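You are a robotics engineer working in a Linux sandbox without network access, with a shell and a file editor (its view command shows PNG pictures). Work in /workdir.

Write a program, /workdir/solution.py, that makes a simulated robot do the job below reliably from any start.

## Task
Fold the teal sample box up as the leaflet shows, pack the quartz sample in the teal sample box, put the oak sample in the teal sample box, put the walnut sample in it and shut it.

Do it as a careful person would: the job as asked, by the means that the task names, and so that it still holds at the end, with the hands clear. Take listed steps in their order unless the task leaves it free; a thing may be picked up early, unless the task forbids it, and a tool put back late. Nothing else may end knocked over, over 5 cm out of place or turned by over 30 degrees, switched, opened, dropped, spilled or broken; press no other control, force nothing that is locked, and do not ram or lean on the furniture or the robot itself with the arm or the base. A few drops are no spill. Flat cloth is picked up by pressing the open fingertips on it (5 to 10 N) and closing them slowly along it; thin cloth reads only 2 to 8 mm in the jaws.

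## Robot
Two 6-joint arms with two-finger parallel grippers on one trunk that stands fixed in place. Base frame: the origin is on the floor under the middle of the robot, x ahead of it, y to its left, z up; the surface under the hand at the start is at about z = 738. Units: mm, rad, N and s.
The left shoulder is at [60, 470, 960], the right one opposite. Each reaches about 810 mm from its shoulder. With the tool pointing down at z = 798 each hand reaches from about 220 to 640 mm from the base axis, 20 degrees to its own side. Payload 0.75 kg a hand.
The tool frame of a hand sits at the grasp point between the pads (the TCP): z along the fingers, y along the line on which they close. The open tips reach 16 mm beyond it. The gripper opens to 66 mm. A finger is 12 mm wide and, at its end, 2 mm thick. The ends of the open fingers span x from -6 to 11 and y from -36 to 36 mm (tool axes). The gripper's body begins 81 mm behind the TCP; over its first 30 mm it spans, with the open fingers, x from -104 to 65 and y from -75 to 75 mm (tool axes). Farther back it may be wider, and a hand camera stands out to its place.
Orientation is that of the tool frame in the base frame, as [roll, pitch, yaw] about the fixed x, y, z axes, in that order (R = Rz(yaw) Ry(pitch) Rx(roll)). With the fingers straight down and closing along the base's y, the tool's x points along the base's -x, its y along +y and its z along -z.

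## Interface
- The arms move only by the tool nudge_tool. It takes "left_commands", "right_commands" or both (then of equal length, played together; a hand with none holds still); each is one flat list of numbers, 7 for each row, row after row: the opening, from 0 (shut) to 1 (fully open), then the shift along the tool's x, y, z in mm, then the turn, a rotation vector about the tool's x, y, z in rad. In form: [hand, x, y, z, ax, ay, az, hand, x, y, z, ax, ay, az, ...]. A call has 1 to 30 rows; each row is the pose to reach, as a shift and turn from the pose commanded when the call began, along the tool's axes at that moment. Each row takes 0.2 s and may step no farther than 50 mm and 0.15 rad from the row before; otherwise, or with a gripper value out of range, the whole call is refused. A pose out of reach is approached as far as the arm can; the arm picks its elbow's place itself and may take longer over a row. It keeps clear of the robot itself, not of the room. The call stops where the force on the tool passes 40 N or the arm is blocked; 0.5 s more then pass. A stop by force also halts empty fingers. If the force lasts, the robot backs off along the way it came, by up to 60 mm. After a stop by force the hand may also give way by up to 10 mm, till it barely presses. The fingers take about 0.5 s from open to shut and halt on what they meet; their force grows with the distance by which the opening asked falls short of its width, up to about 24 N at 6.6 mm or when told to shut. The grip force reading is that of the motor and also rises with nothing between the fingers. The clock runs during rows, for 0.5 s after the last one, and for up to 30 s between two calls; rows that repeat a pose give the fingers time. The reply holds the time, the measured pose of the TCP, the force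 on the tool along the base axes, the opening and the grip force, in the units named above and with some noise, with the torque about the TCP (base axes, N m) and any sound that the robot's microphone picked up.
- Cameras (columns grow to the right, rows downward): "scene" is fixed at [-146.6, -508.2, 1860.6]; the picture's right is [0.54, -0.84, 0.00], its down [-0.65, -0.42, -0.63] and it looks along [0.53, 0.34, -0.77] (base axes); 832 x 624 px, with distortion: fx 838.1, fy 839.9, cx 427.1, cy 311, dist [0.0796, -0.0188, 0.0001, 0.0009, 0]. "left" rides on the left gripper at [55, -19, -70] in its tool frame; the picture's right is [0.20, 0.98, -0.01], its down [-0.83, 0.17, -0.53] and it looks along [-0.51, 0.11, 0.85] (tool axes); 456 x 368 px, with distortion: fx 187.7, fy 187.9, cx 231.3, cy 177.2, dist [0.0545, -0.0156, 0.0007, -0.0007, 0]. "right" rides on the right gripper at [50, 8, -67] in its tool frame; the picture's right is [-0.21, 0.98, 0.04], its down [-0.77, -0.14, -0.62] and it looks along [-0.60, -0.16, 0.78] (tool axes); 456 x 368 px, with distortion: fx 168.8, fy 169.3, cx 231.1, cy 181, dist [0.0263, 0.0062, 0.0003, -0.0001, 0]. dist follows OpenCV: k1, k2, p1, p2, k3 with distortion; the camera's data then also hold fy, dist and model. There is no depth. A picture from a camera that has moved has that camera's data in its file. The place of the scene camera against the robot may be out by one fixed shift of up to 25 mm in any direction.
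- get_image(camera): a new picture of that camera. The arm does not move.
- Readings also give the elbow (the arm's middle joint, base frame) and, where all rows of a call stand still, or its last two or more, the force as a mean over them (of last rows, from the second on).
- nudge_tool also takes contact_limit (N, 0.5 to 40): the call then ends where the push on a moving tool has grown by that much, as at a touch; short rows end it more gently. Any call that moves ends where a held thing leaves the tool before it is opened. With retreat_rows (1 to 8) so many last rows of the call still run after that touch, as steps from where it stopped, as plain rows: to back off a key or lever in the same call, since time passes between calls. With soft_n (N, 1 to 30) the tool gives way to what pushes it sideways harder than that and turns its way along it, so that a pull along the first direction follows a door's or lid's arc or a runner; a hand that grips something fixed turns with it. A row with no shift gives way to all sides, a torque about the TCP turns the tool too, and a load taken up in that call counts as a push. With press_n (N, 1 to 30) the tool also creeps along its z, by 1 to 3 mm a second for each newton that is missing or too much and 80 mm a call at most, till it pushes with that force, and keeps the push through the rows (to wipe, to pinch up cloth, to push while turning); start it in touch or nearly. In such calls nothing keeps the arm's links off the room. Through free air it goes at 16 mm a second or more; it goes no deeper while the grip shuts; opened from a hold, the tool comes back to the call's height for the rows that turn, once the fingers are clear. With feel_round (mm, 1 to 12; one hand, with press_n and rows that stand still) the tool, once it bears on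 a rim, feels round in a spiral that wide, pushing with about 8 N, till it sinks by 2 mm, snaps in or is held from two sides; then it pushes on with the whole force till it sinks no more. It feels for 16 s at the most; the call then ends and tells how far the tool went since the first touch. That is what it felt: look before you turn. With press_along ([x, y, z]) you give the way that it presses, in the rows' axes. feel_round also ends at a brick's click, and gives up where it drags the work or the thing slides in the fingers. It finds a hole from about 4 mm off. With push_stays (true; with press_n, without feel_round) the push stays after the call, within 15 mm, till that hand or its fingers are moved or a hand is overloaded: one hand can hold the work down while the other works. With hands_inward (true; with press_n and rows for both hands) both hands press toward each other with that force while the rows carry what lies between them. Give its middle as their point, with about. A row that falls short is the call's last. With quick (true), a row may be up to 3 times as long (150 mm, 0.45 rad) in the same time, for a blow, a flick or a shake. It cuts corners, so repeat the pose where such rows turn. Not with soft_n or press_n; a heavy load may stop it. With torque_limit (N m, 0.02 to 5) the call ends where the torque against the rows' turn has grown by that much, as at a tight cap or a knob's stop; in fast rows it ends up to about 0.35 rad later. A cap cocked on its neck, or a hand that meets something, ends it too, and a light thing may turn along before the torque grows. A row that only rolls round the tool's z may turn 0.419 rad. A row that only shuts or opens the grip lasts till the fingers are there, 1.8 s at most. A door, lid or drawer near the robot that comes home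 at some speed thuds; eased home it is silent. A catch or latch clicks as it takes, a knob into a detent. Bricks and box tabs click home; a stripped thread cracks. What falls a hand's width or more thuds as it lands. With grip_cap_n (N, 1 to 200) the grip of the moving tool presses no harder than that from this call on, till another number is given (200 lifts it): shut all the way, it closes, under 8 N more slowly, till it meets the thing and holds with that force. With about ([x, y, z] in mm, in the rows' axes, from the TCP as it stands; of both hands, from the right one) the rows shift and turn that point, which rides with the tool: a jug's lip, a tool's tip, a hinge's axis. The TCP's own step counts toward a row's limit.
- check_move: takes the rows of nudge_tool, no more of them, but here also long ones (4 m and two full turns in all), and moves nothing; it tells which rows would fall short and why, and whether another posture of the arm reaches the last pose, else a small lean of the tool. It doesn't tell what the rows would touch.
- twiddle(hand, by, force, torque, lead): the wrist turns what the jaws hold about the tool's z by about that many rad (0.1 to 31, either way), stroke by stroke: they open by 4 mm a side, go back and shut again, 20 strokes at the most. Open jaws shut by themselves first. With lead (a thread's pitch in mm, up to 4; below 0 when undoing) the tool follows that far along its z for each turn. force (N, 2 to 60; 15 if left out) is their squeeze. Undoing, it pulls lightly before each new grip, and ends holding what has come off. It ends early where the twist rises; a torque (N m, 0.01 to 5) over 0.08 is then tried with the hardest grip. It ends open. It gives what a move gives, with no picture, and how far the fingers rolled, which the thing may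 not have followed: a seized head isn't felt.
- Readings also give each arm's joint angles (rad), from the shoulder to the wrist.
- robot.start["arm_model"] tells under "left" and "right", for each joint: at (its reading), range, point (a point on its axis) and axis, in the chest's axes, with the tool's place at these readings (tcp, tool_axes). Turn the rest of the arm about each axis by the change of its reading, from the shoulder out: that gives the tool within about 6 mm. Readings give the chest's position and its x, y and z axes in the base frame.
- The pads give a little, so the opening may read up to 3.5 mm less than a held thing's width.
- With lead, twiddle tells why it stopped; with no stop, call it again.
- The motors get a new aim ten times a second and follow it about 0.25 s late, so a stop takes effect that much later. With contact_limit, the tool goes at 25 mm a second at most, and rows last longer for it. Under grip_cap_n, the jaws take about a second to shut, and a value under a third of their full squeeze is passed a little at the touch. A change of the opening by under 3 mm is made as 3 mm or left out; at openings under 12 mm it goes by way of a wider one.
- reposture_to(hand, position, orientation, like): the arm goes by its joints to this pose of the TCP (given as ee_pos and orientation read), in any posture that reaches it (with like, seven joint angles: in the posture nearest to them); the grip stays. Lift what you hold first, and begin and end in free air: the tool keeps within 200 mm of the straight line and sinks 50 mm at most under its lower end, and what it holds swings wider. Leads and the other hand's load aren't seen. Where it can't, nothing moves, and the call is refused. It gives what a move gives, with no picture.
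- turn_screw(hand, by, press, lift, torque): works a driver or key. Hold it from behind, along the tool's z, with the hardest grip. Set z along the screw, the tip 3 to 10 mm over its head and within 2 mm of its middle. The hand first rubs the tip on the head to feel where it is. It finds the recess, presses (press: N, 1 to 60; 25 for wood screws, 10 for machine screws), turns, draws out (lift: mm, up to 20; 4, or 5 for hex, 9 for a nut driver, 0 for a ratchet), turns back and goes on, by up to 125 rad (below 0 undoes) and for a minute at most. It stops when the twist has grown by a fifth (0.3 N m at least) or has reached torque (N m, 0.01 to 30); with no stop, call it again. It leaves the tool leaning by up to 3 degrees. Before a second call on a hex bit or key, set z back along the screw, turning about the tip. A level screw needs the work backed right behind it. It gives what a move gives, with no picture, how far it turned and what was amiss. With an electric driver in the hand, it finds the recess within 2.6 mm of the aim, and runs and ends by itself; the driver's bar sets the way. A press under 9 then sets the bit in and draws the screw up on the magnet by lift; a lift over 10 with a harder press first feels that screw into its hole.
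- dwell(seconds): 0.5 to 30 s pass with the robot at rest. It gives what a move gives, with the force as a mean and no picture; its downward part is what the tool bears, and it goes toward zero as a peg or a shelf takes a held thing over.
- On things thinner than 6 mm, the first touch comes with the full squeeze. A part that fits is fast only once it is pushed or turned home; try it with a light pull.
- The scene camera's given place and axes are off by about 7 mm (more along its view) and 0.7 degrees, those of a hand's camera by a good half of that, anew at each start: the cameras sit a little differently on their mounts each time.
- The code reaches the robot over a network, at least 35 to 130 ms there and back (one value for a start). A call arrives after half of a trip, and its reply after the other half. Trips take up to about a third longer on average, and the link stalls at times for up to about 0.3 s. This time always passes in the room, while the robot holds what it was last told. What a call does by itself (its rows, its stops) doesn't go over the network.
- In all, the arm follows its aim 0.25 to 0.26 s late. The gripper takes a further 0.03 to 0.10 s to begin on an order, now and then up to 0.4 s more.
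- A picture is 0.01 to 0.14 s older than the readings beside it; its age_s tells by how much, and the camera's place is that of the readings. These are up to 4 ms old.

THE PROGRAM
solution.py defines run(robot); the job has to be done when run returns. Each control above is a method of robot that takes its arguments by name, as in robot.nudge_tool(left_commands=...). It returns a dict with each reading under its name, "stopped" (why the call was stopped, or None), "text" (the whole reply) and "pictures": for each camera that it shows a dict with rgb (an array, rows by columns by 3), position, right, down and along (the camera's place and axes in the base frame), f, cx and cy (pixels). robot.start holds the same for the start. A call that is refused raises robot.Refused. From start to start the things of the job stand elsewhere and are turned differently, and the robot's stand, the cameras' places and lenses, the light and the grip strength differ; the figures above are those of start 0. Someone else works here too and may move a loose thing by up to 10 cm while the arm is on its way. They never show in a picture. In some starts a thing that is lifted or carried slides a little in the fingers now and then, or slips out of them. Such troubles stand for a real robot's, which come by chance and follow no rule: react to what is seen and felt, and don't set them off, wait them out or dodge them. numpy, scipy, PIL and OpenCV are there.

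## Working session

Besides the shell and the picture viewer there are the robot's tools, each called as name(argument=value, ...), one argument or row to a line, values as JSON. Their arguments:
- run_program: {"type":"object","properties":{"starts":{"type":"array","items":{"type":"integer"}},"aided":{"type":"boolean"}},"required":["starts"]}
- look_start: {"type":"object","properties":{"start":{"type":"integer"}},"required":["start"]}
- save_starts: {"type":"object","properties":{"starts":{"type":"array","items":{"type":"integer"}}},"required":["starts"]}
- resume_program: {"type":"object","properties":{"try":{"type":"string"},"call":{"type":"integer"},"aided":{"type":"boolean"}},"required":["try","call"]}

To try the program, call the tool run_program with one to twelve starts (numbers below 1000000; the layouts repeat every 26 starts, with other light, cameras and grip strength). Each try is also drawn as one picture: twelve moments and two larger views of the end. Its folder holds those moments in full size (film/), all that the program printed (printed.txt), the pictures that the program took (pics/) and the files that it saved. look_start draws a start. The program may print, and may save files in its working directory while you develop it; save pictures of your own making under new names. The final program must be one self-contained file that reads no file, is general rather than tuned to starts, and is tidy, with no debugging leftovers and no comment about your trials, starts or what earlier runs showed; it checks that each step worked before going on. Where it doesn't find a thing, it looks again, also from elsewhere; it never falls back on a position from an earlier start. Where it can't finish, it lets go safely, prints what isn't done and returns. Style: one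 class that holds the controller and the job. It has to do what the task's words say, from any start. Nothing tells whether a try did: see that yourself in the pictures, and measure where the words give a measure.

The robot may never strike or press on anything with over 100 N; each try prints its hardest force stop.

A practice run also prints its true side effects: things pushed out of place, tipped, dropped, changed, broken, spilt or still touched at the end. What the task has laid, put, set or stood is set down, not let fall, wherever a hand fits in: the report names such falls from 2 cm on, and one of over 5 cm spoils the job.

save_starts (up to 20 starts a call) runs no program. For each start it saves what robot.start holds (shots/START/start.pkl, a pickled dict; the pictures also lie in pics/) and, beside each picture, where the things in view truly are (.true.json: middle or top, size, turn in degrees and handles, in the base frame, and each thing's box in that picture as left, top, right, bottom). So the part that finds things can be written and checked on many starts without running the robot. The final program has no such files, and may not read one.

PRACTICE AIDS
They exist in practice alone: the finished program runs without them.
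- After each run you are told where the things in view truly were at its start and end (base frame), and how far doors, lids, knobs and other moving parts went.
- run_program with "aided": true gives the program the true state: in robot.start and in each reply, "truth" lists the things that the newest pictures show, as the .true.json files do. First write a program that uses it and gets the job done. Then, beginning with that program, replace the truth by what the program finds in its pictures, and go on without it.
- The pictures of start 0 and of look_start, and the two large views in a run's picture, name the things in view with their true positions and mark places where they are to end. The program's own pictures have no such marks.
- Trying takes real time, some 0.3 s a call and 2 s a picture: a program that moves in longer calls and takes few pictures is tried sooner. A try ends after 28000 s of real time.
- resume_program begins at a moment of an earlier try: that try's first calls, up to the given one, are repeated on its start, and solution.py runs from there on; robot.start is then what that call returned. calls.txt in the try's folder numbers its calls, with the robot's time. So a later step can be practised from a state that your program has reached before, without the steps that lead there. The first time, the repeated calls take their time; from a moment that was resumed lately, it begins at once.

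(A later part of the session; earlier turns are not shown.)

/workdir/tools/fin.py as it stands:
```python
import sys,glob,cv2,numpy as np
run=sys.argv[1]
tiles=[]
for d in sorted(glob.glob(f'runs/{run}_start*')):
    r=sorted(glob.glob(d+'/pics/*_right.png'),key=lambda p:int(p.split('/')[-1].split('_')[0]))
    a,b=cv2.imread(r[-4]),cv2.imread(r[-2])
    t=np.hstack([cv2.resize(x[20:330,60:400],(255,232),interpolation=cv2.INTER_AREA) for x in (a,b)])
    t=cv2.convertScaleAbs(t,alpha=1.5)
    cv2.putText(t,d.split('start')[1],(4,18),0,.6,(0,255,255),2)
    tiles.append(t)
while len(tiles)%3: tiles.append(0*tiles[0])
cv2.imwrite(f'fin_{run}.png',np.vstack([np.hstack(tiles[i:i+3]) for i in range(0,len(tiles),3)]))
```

run_program(
  starts=[319,320,321,322,323,324,325],
)

```text
start 319: the program ran to its end; ended at 1239 s after 765 calls; force stops 0; side effects: none; picture: runs/110_start319/film.png
truly, at the start (base frame, mm): teal sample box middle [410.0, 69.0, 735.0], turned -1.0 degrees; quartz sample middle [298.0, -182.0, 743.0], turned 141.0 degrees; teal sample box inside top [410.0, 71.0, 736.0], turned -1.0 degrees; oak sample middle [412.0, -208.0, 743.0], turned 66.0 degrees; walnut sample middle [506.0, -194.0, 743.0], turned 38.0 degrees; teal sample box left side middle [292.0, 71.0, 735.0], turned to 0.0 degrees (shut 90.0, open 0.0); teal sample box left front ear middle [291.0, -51.0, 735.0], turned to -0.0 degrees (shut 90.0, open 0.0); teal sample box front wall middle [408.0, -53.0, 735.0], turned to -0.0 degrees (shut 90.0, open 0.0); teal sample box left back ear middle [294.0, 193.0, 735.0], turned to 0.0 degrees (shut 90.0, open 0.0); teal sample box wall top middle [407.0, -82.0, 735.0], turned to -0.0 degrees (shut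 90.0, open 0.0); teal sample box back wall middle [411.0, 192.0, 735.0], turned to -0.0 degrees (shut 90.0, open 0.0); teal sample box inner wall middle [407.0, -110.0, 735.0], turned to 0.0 degrees (shut 90.0, open 0.0); teal sample box right side middle [527.0, 68.0, 735.0], turned to 0.0 degrees (shut 90.0, open 0.0); teal sample box right front ear middle [525.0, -55.0, 735.0], turned to -0.0 degrees (shut 90.0, open 0.0); teal sample box right back ear middle [528.0, 189.0, 735.0], turned to 0.0 degrees (shut 90.0, open 0.0); teal sample box left lid wing middle [306.0, 314.0, 735.0], turned to 0.0 degrees (shut 90.0, open 0.0)
truly, at the end (base frame, mm): teal sample box middle [426.0, -92.0, 735.0], turned 0.0 degrees; teal sample box inside top [426.0, -90.0, 736.0], turned 0.0 degrees; teal sample box wall top middle [426.0, -186.0, 786.0], turned to 94.6 degrees (shut 90.0, open 0.0); teal sample box front wall middle [426.0, -189.0, 761.0], turned to 89.5 degrees (shut 90.0, open 0.0); teal sample box lid flap middle [426.0, -177.0, 764.0], turned to 87.0 degrees (shut 90.0, open 0.0); teal sample box inner wall middle [426.0, -182.0, 760.0], turned to 84.6 degrees (shut 90.0, open 0.0); teal sample box left lid wing middle [339.0, -89.0, 765.0], turned to 89.8 degrees (shut 90.0, open 0.0); teal sample box left side middle [335.0, -92.0, 761.0], turned to 91.4 degrees (shut 90.0, open 0.0); teal sample box lid middle [426.0, -85.0, 786.0], turned to 92.7 degrees (shut 90.0, open 0.0); teal sample box right side middle [517.0, -92.0, 761.0], turned to 90.0 degrees (shut 90.0, open 0.0); teal sample box back wall middle [426.0, 6.0, 761.0], turned to 87.6 degrees (shut 90.0, open 0.0)
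truly, parts that move: teal sample box left side turns from 90 (shut) to 0 (open) degrees: 0 at the start, 0 to 157 on the way, 91.4 at the end; teal sample box left front ear turns from 90 (shut) to 0 (open) degrees: -0 at the start, -65.1 to 168.3 on the way, 89.6 at the end; teal sample box front wall turns from 90 (shut) to 0 (open) degrees: -0 at the start, -0 to 90.6 on the way, 89.5 at the end; teal sample box left back ear turns from 90 (shut) to 0 (open) degrees: 0 at the start, -65.1 to 172 on the way, 90.3 at the end; teal sample box wall top turns from 90 (shut) to 0 (open) degrees: -0 at the start, -0 to 98.1 on the way, 94.6 at the end; teal sample box back wall turns from 90 (shut) to 0 (open) degrees: -0 at the start, -3.6 to 90.6 on the way, 87.6 at the end; teal sample box inner wall turns from 90 (shut) to 0 (open) degrees: 0 at the start, -0.4 to 109.7 on the way, 84.6 at the end; teal sample box right side turns from 90 (shut) to 0 (open) degrees: 0 at the start, 0 to 157.9 on the way, 90 at the end
park: stopped in row 5 (right hand): the held thing left the tool; the commanded pose is now the measured one
The box is folded, packed and shut.

start 320: the program ran to its end; ended at 1400 s after 801 calls; force stops 0; side effects: none; picture: runs/110_start320/film.png
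truly, at the start (base frame, mm): teal sample box middle [415.0, 82.0, 738.0], turned 21.0 degrees; quartz sample middle [357.0, -282.0, 746.0], turned 48.0 degrees; teal sample box inside top [415.0, 83.0, 739.0], turned 21.0 degrees; oak sample middle [549.0, -238.0, 746.0], turned 152.0 degrees; walnut sample middle [670.0, -224.0, 746.0], turned -33.0 degrees; teal sample box inner wall middle [480.0, -86.0, 738.0], turned to 0.0 degrees (shut 90.0, open 0.0); teal sample box left front ear middle [350.0, -75.0, 738.0], turned to -0.0 degrees (shut 90.0, open 0.0); teal sample box wall top middle [470.0, -59.0, 738.0], turned to -0.0 degrees (shut 90.0, open 0.0); teal sample box front wall middle [459.0, -32.0, 738.0], turned to -0.0 degrees (shut 90.0, open 0.0); teal sample box left side middle [306.0, 40.0, 738.0], turned to 0.0 degrees (shut 90.0, open 0.0); teal sample box left back ear middle [262.0, 153.0, 738.0], turned to 0.0 degrees (shut 90.0, open 0.0); teal sample box back wall middle [371.0, 196.0, 738.0], turned to -0.0 degrees (shut 90.0, open 0.0); teal sample box right side middle [525.0, 124.0, 738.0], turned to 0.0 degrees (shut 90.0, open 0.0); teal sample box right back ear middle [481.0, 237.0, 738.0], turned to 0.0 degrees (shut 90.0, open 0.0); teal sample box left lid wing middle [228.0, 270.0, 738.0], turned to 0.0 degrees (shut 90.0, open 0.0); teal sample box lid middle [329.0, 305.0, 738.0], turned to -0.0 degrees (shut 90.0, open 0.0)
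truly, at the end (base frame, mm): teal sample box middle [428.0, -89.0, 738.0], turned 0.0 degrees; teal sample box inside top [428.0, -87.0, 739.0], turned 0.0 degrees; teal sample box wall top middle [427.0, -183.0, 790.0], turned to 80.6 degrees (shut 90.0, open 0.0); teal sample box front wall middle [427.0, -186.0, 764.0], turned to 89.5 degrees (shut 90.0, open 0.0); teal sample box lid flap middle [427.0, -174.0, 768.0], turned to 87.4 degrees (shut 90.0, open 0.0); teal sample box inner wall middle [427.0, -179.0, 765.0], turned to 98.4 degrees (shut 90.0, open 0.0); teal sample box left lid wing middle [341.0, -85.0, 769.0], turned to 90.4 degrees (shut 90.0, open 0.0); teal sample box left side middle [337.0, -89.0, 764.0], turned to 91.4 degrees (shut 90.0, open 0.0); teal sample box lid middle [428.0, -82.0, 789.0], turned to 92.3 degrees (shut 90.0, open 0.0); teal sample box right lid wing middle [512.0, -86.0, 769.0], turned to 97.0 degrees (shut 90.0, open 0.0); teal sample box right side middle [519.0, -89.0, 764.0], turned to 90.7 degrees (shut 90.0, open 0.0); teal sample box back wall middle [428.0, 9.0, 764.0], turned to 87.5 degrees (shut 90.0, open 0.0)
truly, parts that move: teal sample box inner wall turns from 90 (shut) to 0 (open) degrees: 0 at the start, -1.6 to 113.1 on the way, 98.4 at the end; teal sample box left front ear turns from 90 (shut) to 0 (open) degrees: -0 at the start, -60.2 to 170.3 on the way, 89.6 at the end; teal sample box wall top turns from 90 (shut) to 0 (open) degrees: -0 at the start, -0 to 95.3 on the way, 80.6 at the end; teal sample box front wall turns from 90 (shut) to 0 (open) degrees: -0 at the start, -0 to 90.6 on the way, 89.5 at the end; teal sample box left side turns from 90 (shut) to 0 (open) degrees: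 0 at the start, 0 to 155.5 on the way, 91.4 at the end; teal sample box left back ear turns from 90 (shut) to 0 (open) degrees: 0 at the start, -60.1 to 172 on the way, 90.4 at the end; teal sample box back wall turns from 90 (shut) to 0 (open) degrees: -0 at the start, -7.8 to 90.6 on the way, 87.5 at the end; teal sample box right side turns from 90 (shut) to 0 (open) degrees: 0 at the start, 0 to 155.3 on the way, 90.7 at the end
The box is folded, packed and shut.

start 321: the program ran to its end; ended at 1182 s after 705 calls; force stops 0; side effects: none; picture: runs/110_start321/film.png
truly, at the start (base frame, mm): teal sample box middle [336.0, -99.0, 746.0], turned -9.0 degrees; quartz sample middle [558.0, -318.0, 754.0], turned -98.0 degrees; teal sample box inside top [336.0, -98.0, 747.0], turned -9.0 degrees; oak sample middle [434.0, -345.0, 754.0], turned 64.0 degrees; walnut sample middle [277.0, -400.0, 754.0], turned -96.0 degrees; teal sample box left side middle [220.0, -81.0, 746.0], turned to 0.0 degrees (shut 90.0, open 0.0); teal sample box left back ear middle [239.0, 39.0, 746.0], turned to 0.0 degrees (shut 90.0, open 0.0); teal sample box back wall middle [355.0, 22.0, 746.0], turned to -0.0 degrees (shut 90.0, open 0.0); teal sample box right side middle [451.0, -118.0, 746.0], turned to 0.0 degrees (shut 90.0, open 0.0); teal sample box right back ear middle [470.0, 3.0, 746.0], turned to 0.0 degrees (shut 90.0, open 0.0); teal sample box left front ear middle [201.0, -202.0, 746.0], turned to -0.0 degrees (shut 90.0, open 0.0); teal sample box front wall middle [317.0, -220.0, 746.0], turned to -0.0 degrees (shut 90.0, open 0.0); teal sample box left lid wing middle [268.0, 157.0, 746.0], turned to 0.0 degrees (shut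 90.0, open 0.0); teal sample box lid middle [373.0, 137.0, 746.0], turned to 0.0 degrees (shut 90.0, open 0.0); teal sample box wall top middle [312.0, -248.0, 746.0], turned to -0.0 degrees (shut 90.0, open 0.0); teal sample box inner wall middle [308.0, -277.0, 746.0], turned to 0.0 degrees (shut 90.0, open 0.0)
truly, at the end (base frame, mm): teal sample box wall top middle [420.0, -196.0, 797.0], turned to 93.0 degrees (shut 90.0, open 0.0); teal sample box front wall middle [420.0, -200.0, 771.0], turned to 89.5 degrees (shut 90.0, open 0.0); teal sample box lid flap middle [420.0, -188.0, 776.0], turned to 87.2 degrees (shut 90.0, open 0.0); teal sample box inner wall middle [420.0, -193.0, 771.0], turned to 86.2 degrees (shut 90.0, open 0.0); teal sample box left lid wing middle [334.0, -98.0, 777.0], turned to 89.7 degrees (shut 90.0, open 0.0); teal sample box left side middle [331.0, -102.0, 771.0], turned to 91.4 degrees (shut 90.0, open 0.0); teal sample box lid middle [422.0, -96.0, 797.0], turned to 92.4 degrees (shut 90.0, open 0.0); teal sample box right side middle [513.0, -104.0, 771.0], turned to 90.7 degrees (shut 90.0, open 0.0); teal sample box back wall middle [423.0, -5.0, 771.0], turned to 87.5 degrees (shut 90.0, open 0.0)
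truly, parts that move: teal sample box left side turns from 90 (shut) to 0 (open) degrees: 0 at the start, 0 to 158.1 on the way, 91.4 at the end; teal sample box left back ear turns from 90 (shut) to 0 (open) degrees: 0 at the start, -68.7 to 171.7 on the way, 90 at the end; teal sample box back wall turns from 90 (shut) to 0 (open) degrees: -0 at the start, -7.1 to 90.6 on the way, 87.5 at the end; teal sample box right side turns from 90 (shut) to 0 (open) degrees: 0 at the start, 0 to 157.7 on the way, 90.7 at the end; teal sample box right back ear turns from 90 (shut) to 0 (open) degrees: 0 at the start, -67.6 to 172 on the way, 89.5 at the end; teal sample box left front ear turns from 90 (shut) to 0 (open) degrees: -0 at the start, -68.8 to 165.9 on the way, 89.6 at the end; teal sample box front wall turns from 90 (shut) to 0 (open) degrees: -0 at the start, -0 to 90.5 on the way, 89.5 at the end; teal sample box left lid wing turns from 90 (shut) to 0 (open) degrees: 0 at the start, 0 to 166.9 on the way, 89.7 at the end
The box is folded, packed and shut.

start 322: the program ran to its end; ended at 1291 s after 765 calls; force stops 0; side effects: none; picture: runs/110_start322/film.png
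truly, at the start (base frame, mm): teal sample box middle [404.0, 21.0, 739.0], turned -8.0 degrees; quartz sample middle [554.0, -309.0, 747.0], turned -180.0 degrees; teal sample box inside top [404.0, 23.0, 740.0], turned -8.0 degrees; oak sample middle [448.0, -420.0, 747.0], turned 115.0 degrees; walnut sample middle [404.0, -232.0, 747.0], turned -114.0 degrees; teal sample box left side middle [288.0, 38.0, 739.0], turned to 0.0 degrees (shut 90.0, open 0.0); teal sample box front wall middle [386.0, -100.0, 739.0], turned to -0.0 degrees (shut 90.0, open 0.0); teal sample box left front ear middle [270.0, -83.0, 739.0], turned to -0.0 degrees (shut 90.0, open 0.0); teal sample box wall top middle [382.0, -129.0, 739.0], turned to -0.0 degrees (shut 90.0, open 0.0); teal sample box back wall middle [422.0, 142.0, 739.0], turned to -0.0 degrees (shut 90.0, open 0.0); teal sample box left back ear middle [306.0, 158.0, 739.0], turned to 0.0 degrees (shut 90.0, open 0.0); teal sample box inner wall middle [378.0, -157.0, 739.0], turned to 0.0 degrees (shut 90.0, open 0.0); teal sample box right side middle [520.0, 4.0, 739.0], turned to 0.0 degrees (shut 90.0, open 0.0); teal sample box right front ear middle [502.0, -117.0, 739.0], turned to -0.0 degrees (shut 90.0, open 0.0); teal sample box right back ear middle [538.0, 124.0, 739.0], turned to 0.0 degrees (shut 90.0, open 0.0); teal sample box lid middle [439.0, 258.0, 739.0], turned to 0.0 degrees (shut 90.0, open 0.0)
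truly, at the end (base frame, mm): teal sample box inside top [423.0, -99.0, 740.0], turned 1.0 degrees; teal sample box wall top middle [425.0, -194.0, 790.0], turned to 86.8 degrees (shut 90.0, open 0.0); teal sample box front wall middle [425.0, -197.0, 764.0], turned to 89.5 degrees (shut 90.0, open 0.0); teal sample box inner wall middle [425.0, -190.0, 765.0], turned to 92.4 degrees (shut 90.0, open 0.0); teal sample box lid flap middle [425.0, -186.0, 766.0], turned to 86.5 degrees (shut 90.0, open 0.0); teal sample box left side middle [332.0, -103.0, 764.0], turned to 91.4 degrees (shut 90.0, open 0.0); teal sample box left lid wing middle [336.0, -99.0, 768.0], turned to 90.2 degrees (shut 90.0, open 0.0); teal sample box lid middle [423.0, -94.0, 788.0], turned to 93.3 degrees (shut 90.0, open 0.0); teal sample box right side middle [514.0, -98.0, 764.0], turned to 89.9 degrees (shut 90.0, open 0.0); teal sample box back wall middle [421.0, -3.0, 764.0], turned to 87.6 degrees (shut 90.0, open 0.0)
truly, parts that move: teal sample box left side turns from 90 (shut) to 0 (open) degrees: 0 at the start, 0 to 154.1 on the way, 91.4 at the end; teal sample box front wall turns from 90 (shut) to 0 (open) degrees: -0 at the start, -0 to 90.8 on the way, 89.5 at the end; teal sample box left front ear turns from 90 (shut) to 0 (open) degrees: -0 at the start, -55.6 to 172 on the way, 89.6 at the end; teal sample box wall top turns from 90 (shut) to 0 (open) degrees: -0 at the start, -0 to 98.4 on the way, 86.8 at the end; teal sample box back wall turns from 90 (shut) to 0 (open) degrees: -0 at the start, -5.5 to 90.5 on the way, 87.6 at the end; teal sample box left back ear turns from 90 (shut) to 0 (open) degrees: 0 at the start, -55.6 to 166.4 on the way, 89.5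 at the end; teal sample box inner wall turns from 90 (shut) to 0 (open) degrees: 0 at the start, -1.6 to 111 on the way, 92.4 at the end; teal sample box right side turns from 90 (shut) to 0 (open) degrees: 0 at the start, 0 to 150 on the way, 89.9 at the end
The box is folded, packed and shut.

start 323: the program ran to its end; ended at 1369 s after 780 calls; force stops 0; side effects: none; picture: runs/110_start323/film.png
truly, at the start (base frame, mm): teal sample box middle [407.0, 274.0, 733.0], turned 7.0 degrees; quartz sample middle [484.0, 23.0, 741.0], turned 35.0 degrees; teal sample box inside top [407.0, 276.0, 734.0], turned 7.0 degrees; oak sample middle [391.0, -136.0, 741.0], turned -1.0 degrees; walnut sample middle [328.0, -30.0, 741.0], turned 46.0 degrees; teal sample box inner wall middle [429.0, 96.0, 733.0], turned to 0.0 degrees (shut 90.0, open 0.0); teal sample box wall top middle [426.0, 124.0, 733.0], turned to -0.0 degrees (shut 90.0, open 0.0); teal sample box left front ear middle [306.0, 139.0, 733.0], turned to -0.0 degrees (shut 90.0, open 0.0); teal sample box front wall middle [422.0, 153.0, 733.0], turned to -0.0 degrees (shut 90.0, open 0.0); teal sample box right side middle [524.0, 289.0, 733.0], turned to 0.0 degrees (shut 90.0, open 0.0); teal sample box back wall middle [392.0, 396.0, 733.0], turned to -0.0 degrees (shut 90.0, open 0.0); teal sample box left side middle [291.0, 260.0, 733.0], turned to 0.0 degrees (shut 90.0, open 0.0); teal sample box right back ear middle [509.0, 410.0, 733.0], turned to 0.0 degrees (shut 90.0, open 0.0); teal sample box left back ear middle [276.0, 381.0, 733.0], turned to 0.0 degrees (shut 90.0, open 0.0); teal sample box right front ear middle [538.0, 167.0, 733.0], turned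 to -0.0 degrees (shut 90.0, open 0.0); teal sample box lid middle [378.0, 512.0, 733.0], turned to 0.0 degrees (shut 90.0, open 0.0)
truly, at the end (base frame, mm): teal sample box inside top [420.0, -102.0, 734.0], turned -1.0 degrees; teal sample box wall top middle [418.0, -197.0, 784.0], turned to 90.9 degrees (shut 90.0, open 0.0); teal sample box front wall middle [418.0, -200.0, 758.0], turned to 89.4 degrees (shut 90.0, open 0.0); teal sample box lid flap middle [418.0, -189.0, 761.0], turned to 86.8 degrees (shut 90.0, open 0.0); teal sample box inner wall middle [418.0, -193.0, 758.0], turned to 88.3 degrees (shut 90.0, open 0.0); teal sample box left side middle [329.0, -102.0, 758.0], turned to 91.4 degrees (shut 90.0, open 0.0); teal sample box left lid wing middle [333.0, -98.0, 763.0], turned to 89.8 degrees (shut 90.0, open 0.0); teal sample box lid middle [420.0, -96.0, 783.0], turned to 92.9 degrees (shut 90.0, open 0.0); teal sample box right side middle [511.0, -105.0, 758.0], turned to 90.1 degrees (shut 90.0, open 0.0); teal sample box back wall middle [421.0, -6.0, 758.0], turned to 87.6 degrees (shut 90.0, open 0.0)
truly, parts that move: teal sample box inner wall turns from 90 (shut) to 0 (open) degrees: 0 at the start, -0.4 to 112.4 on the way, 88.3 at the end; teal sample box wall top turns from 90 (shut) to 0 (open) degrees: -0 at the start, -0 to 97.5 on the way, 90.9 at the end; teal sample box left front ear turns from 90 (shut) to 0 (open) degrees: -0 at the start, -68.3 to 170.4 on the way, 89.6 at the end; teal sample box front wall turns from 90 (shut) to 0 (open) degrees: -0 at the start, -0 to 90.7 on the way, 89.4 at the end; teal sample box right side turns from 90 (shut) to 0 (open) degrees: 0 at the start, 0 to 158.2 on the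 way, 90.1 at the end; teal sample box back wall turns from 90 (shut) to 0 (open) degrees: -0 at the start, -8.2 to 90.5 on the way, 87.6 at the end; teal sample box left side turns from 90 (shut) to 0 (open) degrees: 0 at the start, 0 to 157.9 on the way, 91.4 at the end; teal sample box right back ear turns from 90 (shut) to 0 (open) degrees: 0 at the start, -69.4 to 170.6 on the way, 89.5 at the end
The box is folded, packed and shut.

start 324: the program ran to its end; ended at 1404 s after 854 calls; force stops 0; side effects: none; picture: runs/110_start324/film.png
truly, at the start (base frame, mm): teal sample box middle [497.0, 108.0, 733.0], turned 21.0 degrees; quartz sample middle [366.0, -155.0, 741.0], turned -157.0 degrees; teal sample box inside top [496.0, 110.0, 734.0], turned 21.0 degrees; oak sample middle [358.0, -296.0, 741.0], turned 79.0 degrees; walnut sample middle [514.0, -223.0, 741.0], turned -31.0 degrees; teal sample box left side middle [387.0, 66.0, 733.0], turned to 0.0 degrees (shut 90.0, open 0.0); teal sample box left front ear middle [431.0, -48.0, 733.0], turned to -0.0 degrees (shut 90.0, open 0.0); teal sample box left back ear middle [344.0, 180.0, 733.0], turned to 0.0 degrees (shut 90.0, open 0.0); teal sample box back wall middle [453.0, 222.0, 733.0], turned to -0.0 degrees (shut 90.0, open 0.0); teal sample box inner wall middle [561.0, -59.0, 733.0], turned to 0.0 degrees (shut 90.0, open 0.0); teal sample box front wall middle [541.0, -6.0, 733.0], turned to -0.0 degrees (shut 90.0, open 0.0); teal sample box wall top middle [551.0, -33.0, 733.0], turned to -0.0 degrees (shut 90.0, open 0.0); teal sample box left lid wing middle [309.0, 296.0, 733.0], turned to 0.0 degrees (shut 90.0, open 0.0); teal sample box lid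 middle [410.0, 331.0, 733.0], turned to 0.0 degrees (shut 90.0, open 0.0); teal sample box right side middle [606.0, 150.0, 733.0], turned to 0.0 degrees (shut 90.0, open 0.0); teal sample box right back ear middle [562.0, 264.0, 733.0], turned to 0.0 degrees (shut 90.0, open 0.0)
truly, at the end (base frame, mm): teal sample box wall top middle [415.0, -201.0, 784.0], turned to 92.9 degrees (shut 90.0, open 0.0); teal sample box front wall middle [415.0, -205.0, 759.0], turned to 89.5 degrees (shut 90.0, open 0.0); teal sample box lid flap middle [415.0, -193.0, 761.0], turned to 86.8 degrees (shut 90.0, open 0.0); teal sample box inner wall middle [415.0, -197.0, 758.0], turned to 86.3 degrees (shut 90.0, open 0.0); teal sample box left side middle [326.0, -107.0, 759.0], turned to 91.4 degrees (shut 90.0, open 0.0); teal sample box left lid wing middle [330.0, -103.0, 763.0], turned to 90.3 degrees (shut 90.0, open 0.0); teal sample box lid middle [416.0, -101.0, 783.0], turned to 92.9 degrees (shut 90.0, open 0.0); teal sample box right side middle [508.0, -109.0, 759.0], turned to 90.4 degrees (shut 90.0, open 0.0); teal sample box back wall middle [417.0, -10.0, 759.0], turned to 87.6 degrees (shut 90.0, open 0.0)
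truly, parts that move: teal sample box left side turns from 90 (shut) to 0 (open) degrees: 0 at the start, 0 to 159.9 on the way, 91.4 at the end; teal sample box left front ear turns from 90 (shut) to 0 (open) degrees: -0 at the start, -74.6 to 171.6 on the way, 89.6 at the end; teal sample box left back ear turns from 90 (shut) to 0 (open) degrees: 0 at the start, -74.5 to 169 on the way, 89.5 at the end; teal sample box back wall turns from 90 (shut) to 0 (open) degrees: -0 at the start, -4.1 to 90.5 on the way, 87.6 at the end; teal sample box inner wall turns from 90 (shut) to 0 (open) degrees: 0 at the start, -1.6 to 110.6 on the way, 86.3 at the end; teal sample box front wall turns from 90 (shut) to 0 (open) degrees: -0 at the start, -0 to 90.6 on the way, 89.5 at the end; teal sample box wall top turns from 90 (shut) to 0 (open) degrees: -0 at the start, -0 to 98.7 on the way, 92.9 at the end; teal sample box left lid wing turns from 90 (shut) to 0 (open) degrees: 0 at the start, 0 to 171.3 on the way, 90.3 at the end
park: no hold on the walnut sample
The box is folded, packed and shut.

start 325: the program ran to its end; ended at 1579 s after 957 calls; force stops 1, the hardest at 40 N; side effects: none; picture: runs/110_start325/film.png
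truly, at the start (base frame, mm): teal sample box middle [505.0, 19.0, 746.0], turned 14.0 degrees; quartz sample middle [489.0, -251.0, 754.0], turned -15.0 degrees; teal sample box inside top [505.0, 21.0, 747.0], turned 14.0 degrees; oak sample middle [608.0, -325.0, 754.0], turned -158.0 degrees; walnut sample middle [516.0, -404.0, 754.0], turned -69.0 degrees; teal sample box left side middle [391.0, -9.0, 746.0], turned to 0.0 degrees (shut 90.0, open 0.0); teal sample box left back ear middle [363.0, 109.0, 746.0], turned to 0.0 degrees (shut 90.0, open 0.0); teal sample box left front ear middle [421.0, -128.0, 746.0], turned to -0.0 degrees (shut 90.0, open 0.0); teal sample box left lid wing middle [343.0, 229.0, 746.0], turned to 0.0 degrees (shut 90.0, open 0.0); teal sample box back wall middle [476.0, 138.0, 746.0], turned to -0.0 degrees (shut 90.0, open 0.0); teal sample box inner wall middle [548.0, -155.0, 746.0], turned to -0.0 degrees (shut 90.0, open 0.0); teal sample box wall top middle [541.0, -128.0, 746.0], turned to -0.0 degrees (shut 90.0, open 0.0); teal sample box lid middle [448.0, 251.0, 746.0], turned to 0.0 degrees (shut 90.0, open 0.0); teal sample box front wall middle [534.0, -100.0, 746.0], turned to -0.0 degrees (shut 90.0, open 0.0)
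truly, at the end (base frame, mm): teal sample box wall top middle [416.0, -191.0, 797.0], turned to 84.7 degrees (shut 90.0, open 0.0); teal sample box front wall middle [416.0, -194.0, 771.0], turned to 89.5 degrees (shut 90.0, open 0.0); teal sample box inner wall middle [416.0, -187.0, 772.0], turned to 94.5 degrees (shut 90.0, open 0.0); teal sample box lid flap middle [417.0, -182.0, 771.0], turned to 85.9 degrees (shut 90.0, open 0.0); teal sample box left side middle [331.0, -92.0, 771.0], turned to 91.4 degrees (shut 90.0, open 0.0); teal sample box left lid wing middle [335.0, -88.0, 774.0], turned to 90.1 degrees (shut 90.0, open 0.0); teal sample box lid middle [422.0, -90.0, 794.0], turned to 93.9 degrees (shut 90.0, open 0.0); teal sample box right side middle [513.0, -102.0, 771.0], turned to 90.6 degrees (shut 90.0, open 0.0); teal sample box back wall middle [427.0, 0.0, 771.0], turned to 87.6 degrees (shut 90.0, open 0.0)
truly, parts that move: teal sample box left side turns from 90 (shut) to 0 (open) degrees: 0 at the start, 0 to 160.5 on the way, 91.4 at the end; teal sample box left back ear turns from 90 (shut) to 0 (open) degrees: 0 at the start, -76.7 to 167.5 on the way, 89.6 at the end; teal sample box left front ear turns from 90 (shut) to 0 (open) degrees: -0 at the start, -76.7 to 172 on the way, 89.6 at the end; teal sample box left lid wing turns from 90 (shut) to 0 (open) degrees: 0 at the start, 0 to 172 on the way, 90.1 at the end; teal sample box back wall turns from 90 (shut) to 0 (open) degrees: -0 at the start, -7.4 to 90.6 on the way, 87.6 at the end; teal sample box inner wall turns from 90 (shut) to 0 (open) degrees: -0 at the start, -1.6 to 112.2 on the way, 94.5 at the end; teal sample box wall top turns from 90 (shut) to 0 (open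) degrees: -0 at the start, -0 to 97.8 on the way, 84.7 at the end; teal sample box lid turns from 90 (shut) to 0 (open) degrees: 0 at the start, -7.1 to 93.9 on the way, 93.9 at the end
fold flat: stopped in row 4 (right hand): the force on the tool passed its limit at 40 N (the readings are from after the stop); the commanded pose is now the measured one
put in: no hold on the oak sample
The box is folded, packed and shut.
```

```bash
cd /workdir; python tools/fin.py '1[01][09]' >/dev/null; ls fin_*; python - <<'E'
import glob,cv2,numpy as np
tiles=[]
for d in sorted(glob.glob('runs/109_start*')+glob.glob('runs/110_start*')):
    r=sorted(glob.glob(d+'/pics/*_right.png'),key=lambda p:int(p.split('/')[-1].split('_')[0]))
    t=np.hstack([cv2.resize(cv2.imread(x)[0:230,70:390],(255,183),interpolation=cv2.INTER_AREA) for x in (r[-4],r[-2])])
    t=cv2.convertScaleAbs(t,alpha=1.4); cv2.putText(t,d[-3:],(4,18),0,.6,(0,255,255),2); tiles.append(t)
tiles.append(0*tiles[0])
cv2.imwrite('fin_last.png',np.vstack([np.hstack(tiles[i:i+3]) for i in range(0,15,3)]))
E
grep -v "folded, packed" runs/102_*/printed.txt runs/109_*/printed.txt runs/110_*/printed.txt | cut -c1-130; cmp solution.py runs/110_start325/solution.py && echo "solution.py is the tested file"
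```

```text
fin_102.png
fin_1[01][09].png
runs/102_start302/printed.txt:put in: a finger came down on something
runs/102_start304/printed.txt:drag: stopped in row 8 (left hand): the force on the tool passed its limit at 40 N (the readings are
runs/102_start305/printed.txt:put in: no hold on the oak sample
runs/102_start307/printed.txt:put in: no hold on the walnut sample
runs/102_start308/printed.txt:drag: stopped in row 8 (left hand): the force on the tool passed its limit at 40 N (the readings are
runs/102_start310/printed.txt:put in: no hold on the walnut sample
runs/109_start312/printed.txt:put in: stopped in row 3 (right hand): the held thing left the tool; the commanded pose is now the m
runs/109_start312/printed.txt:put in: no hold on the walnut sample
runs/109_start315/printed.txt:put in: no hold on the oak sample
runs/110_start319/printed.txt:park: stopped in row 5 (right hand): the held thing left the tool; the commanded pose is now the mea
runs/110_start324/printed.txt:park: no hold on the walnut sample
runs/110_start325/printed.txt:fold flat: stopped in row 4 (right hand): the force on the tool passed its limit at 40 N (the readin
runs/110_start325/printed.txt:put in: no hold on the oak sample
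solution.py is the tested file
```

View /workdir/fin_last.png

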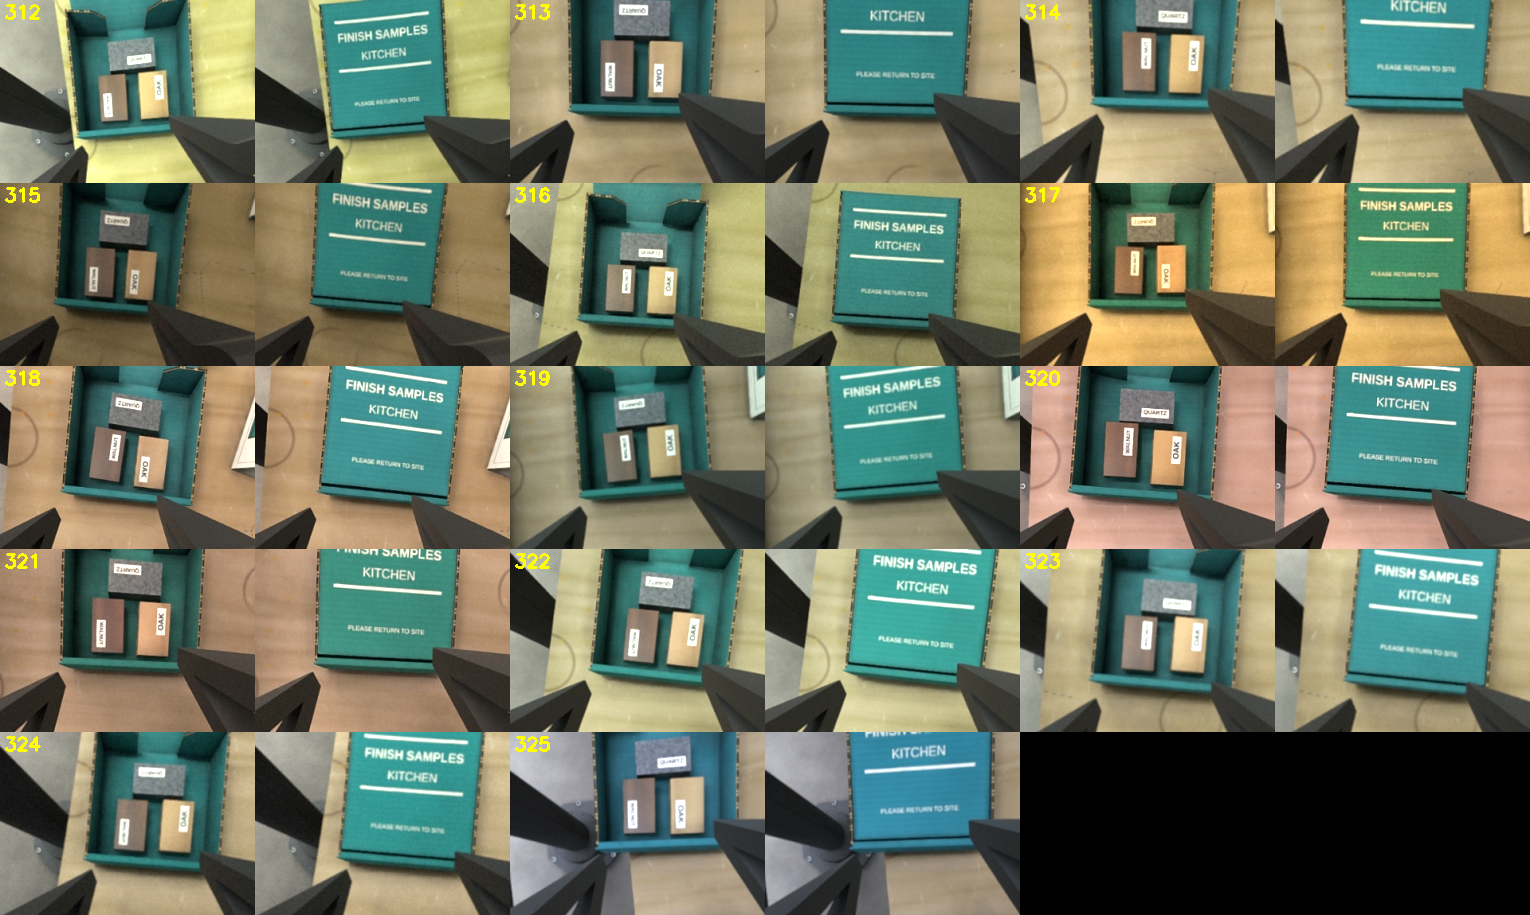

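```bash
cd /workdir; rm 'fin_1[01][09].png'; python - <<'E'
import glob,cv2,numpy as np
d='runs/110_start325'
k=lambda p:int(p.split('/')[-1].split('_')[0])
r=sorted(glob.glob(d+'/pics/*_right.png'),key=k); l=sorted(glob.glob(d+'/pics/*_left.png'),key=k)
f=sorted(glob.glob(d+'/film/*.png'))
top=np.hstack([cv2.imread(x) for x in (r[-2],r[-1],l[-2])])
bot=np.hstack([cv2.resize(cv2.imread(x),(684,513)) for x in (f[0],f[-1])])
cv2.imwrite('edge_325.png',cv2.convertScaleAbs(np.vstack([top,bot]),alpha=1.4))
E
```

```text
(no output)
```

View /workdir/edge_325.png

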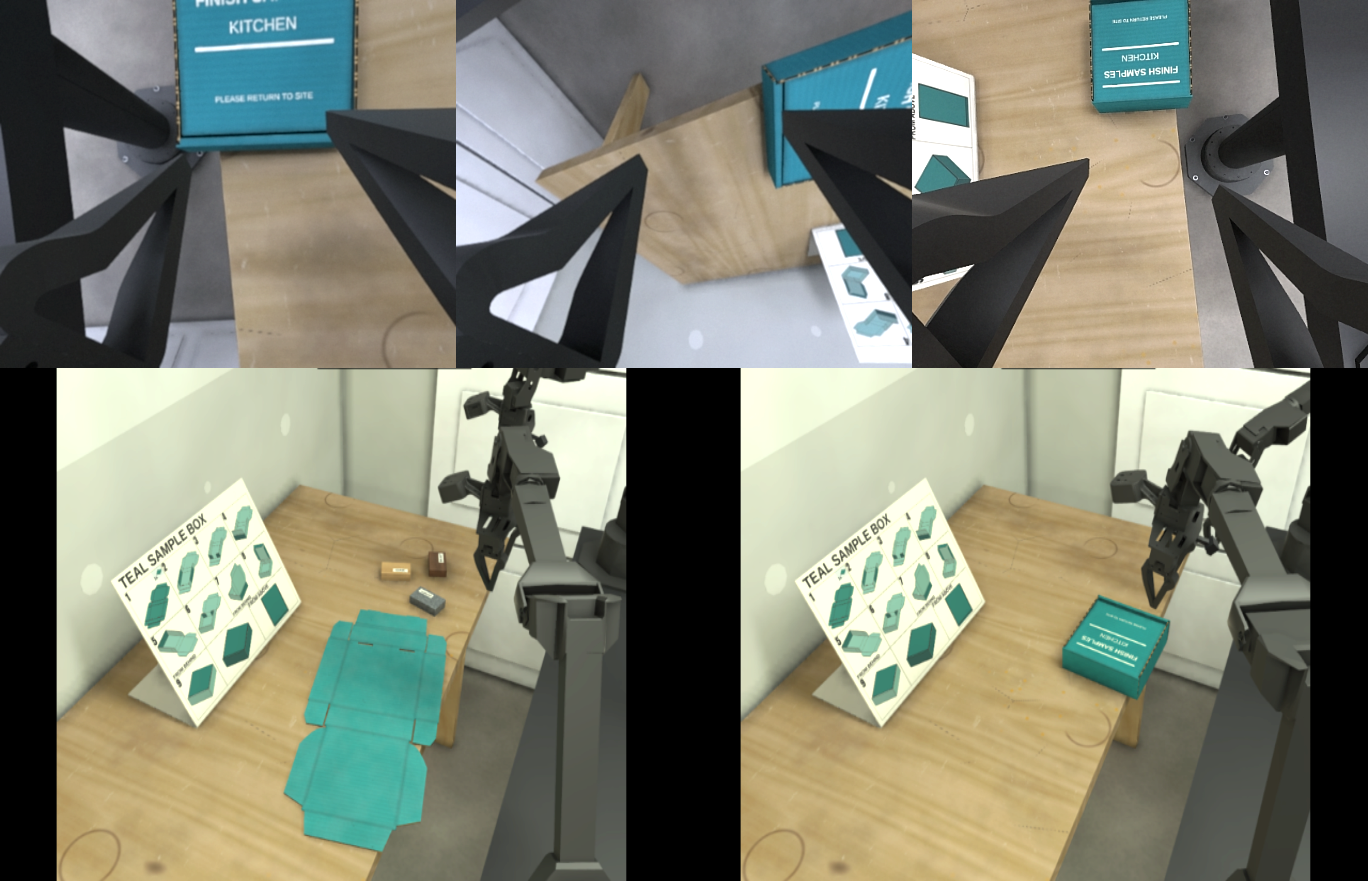

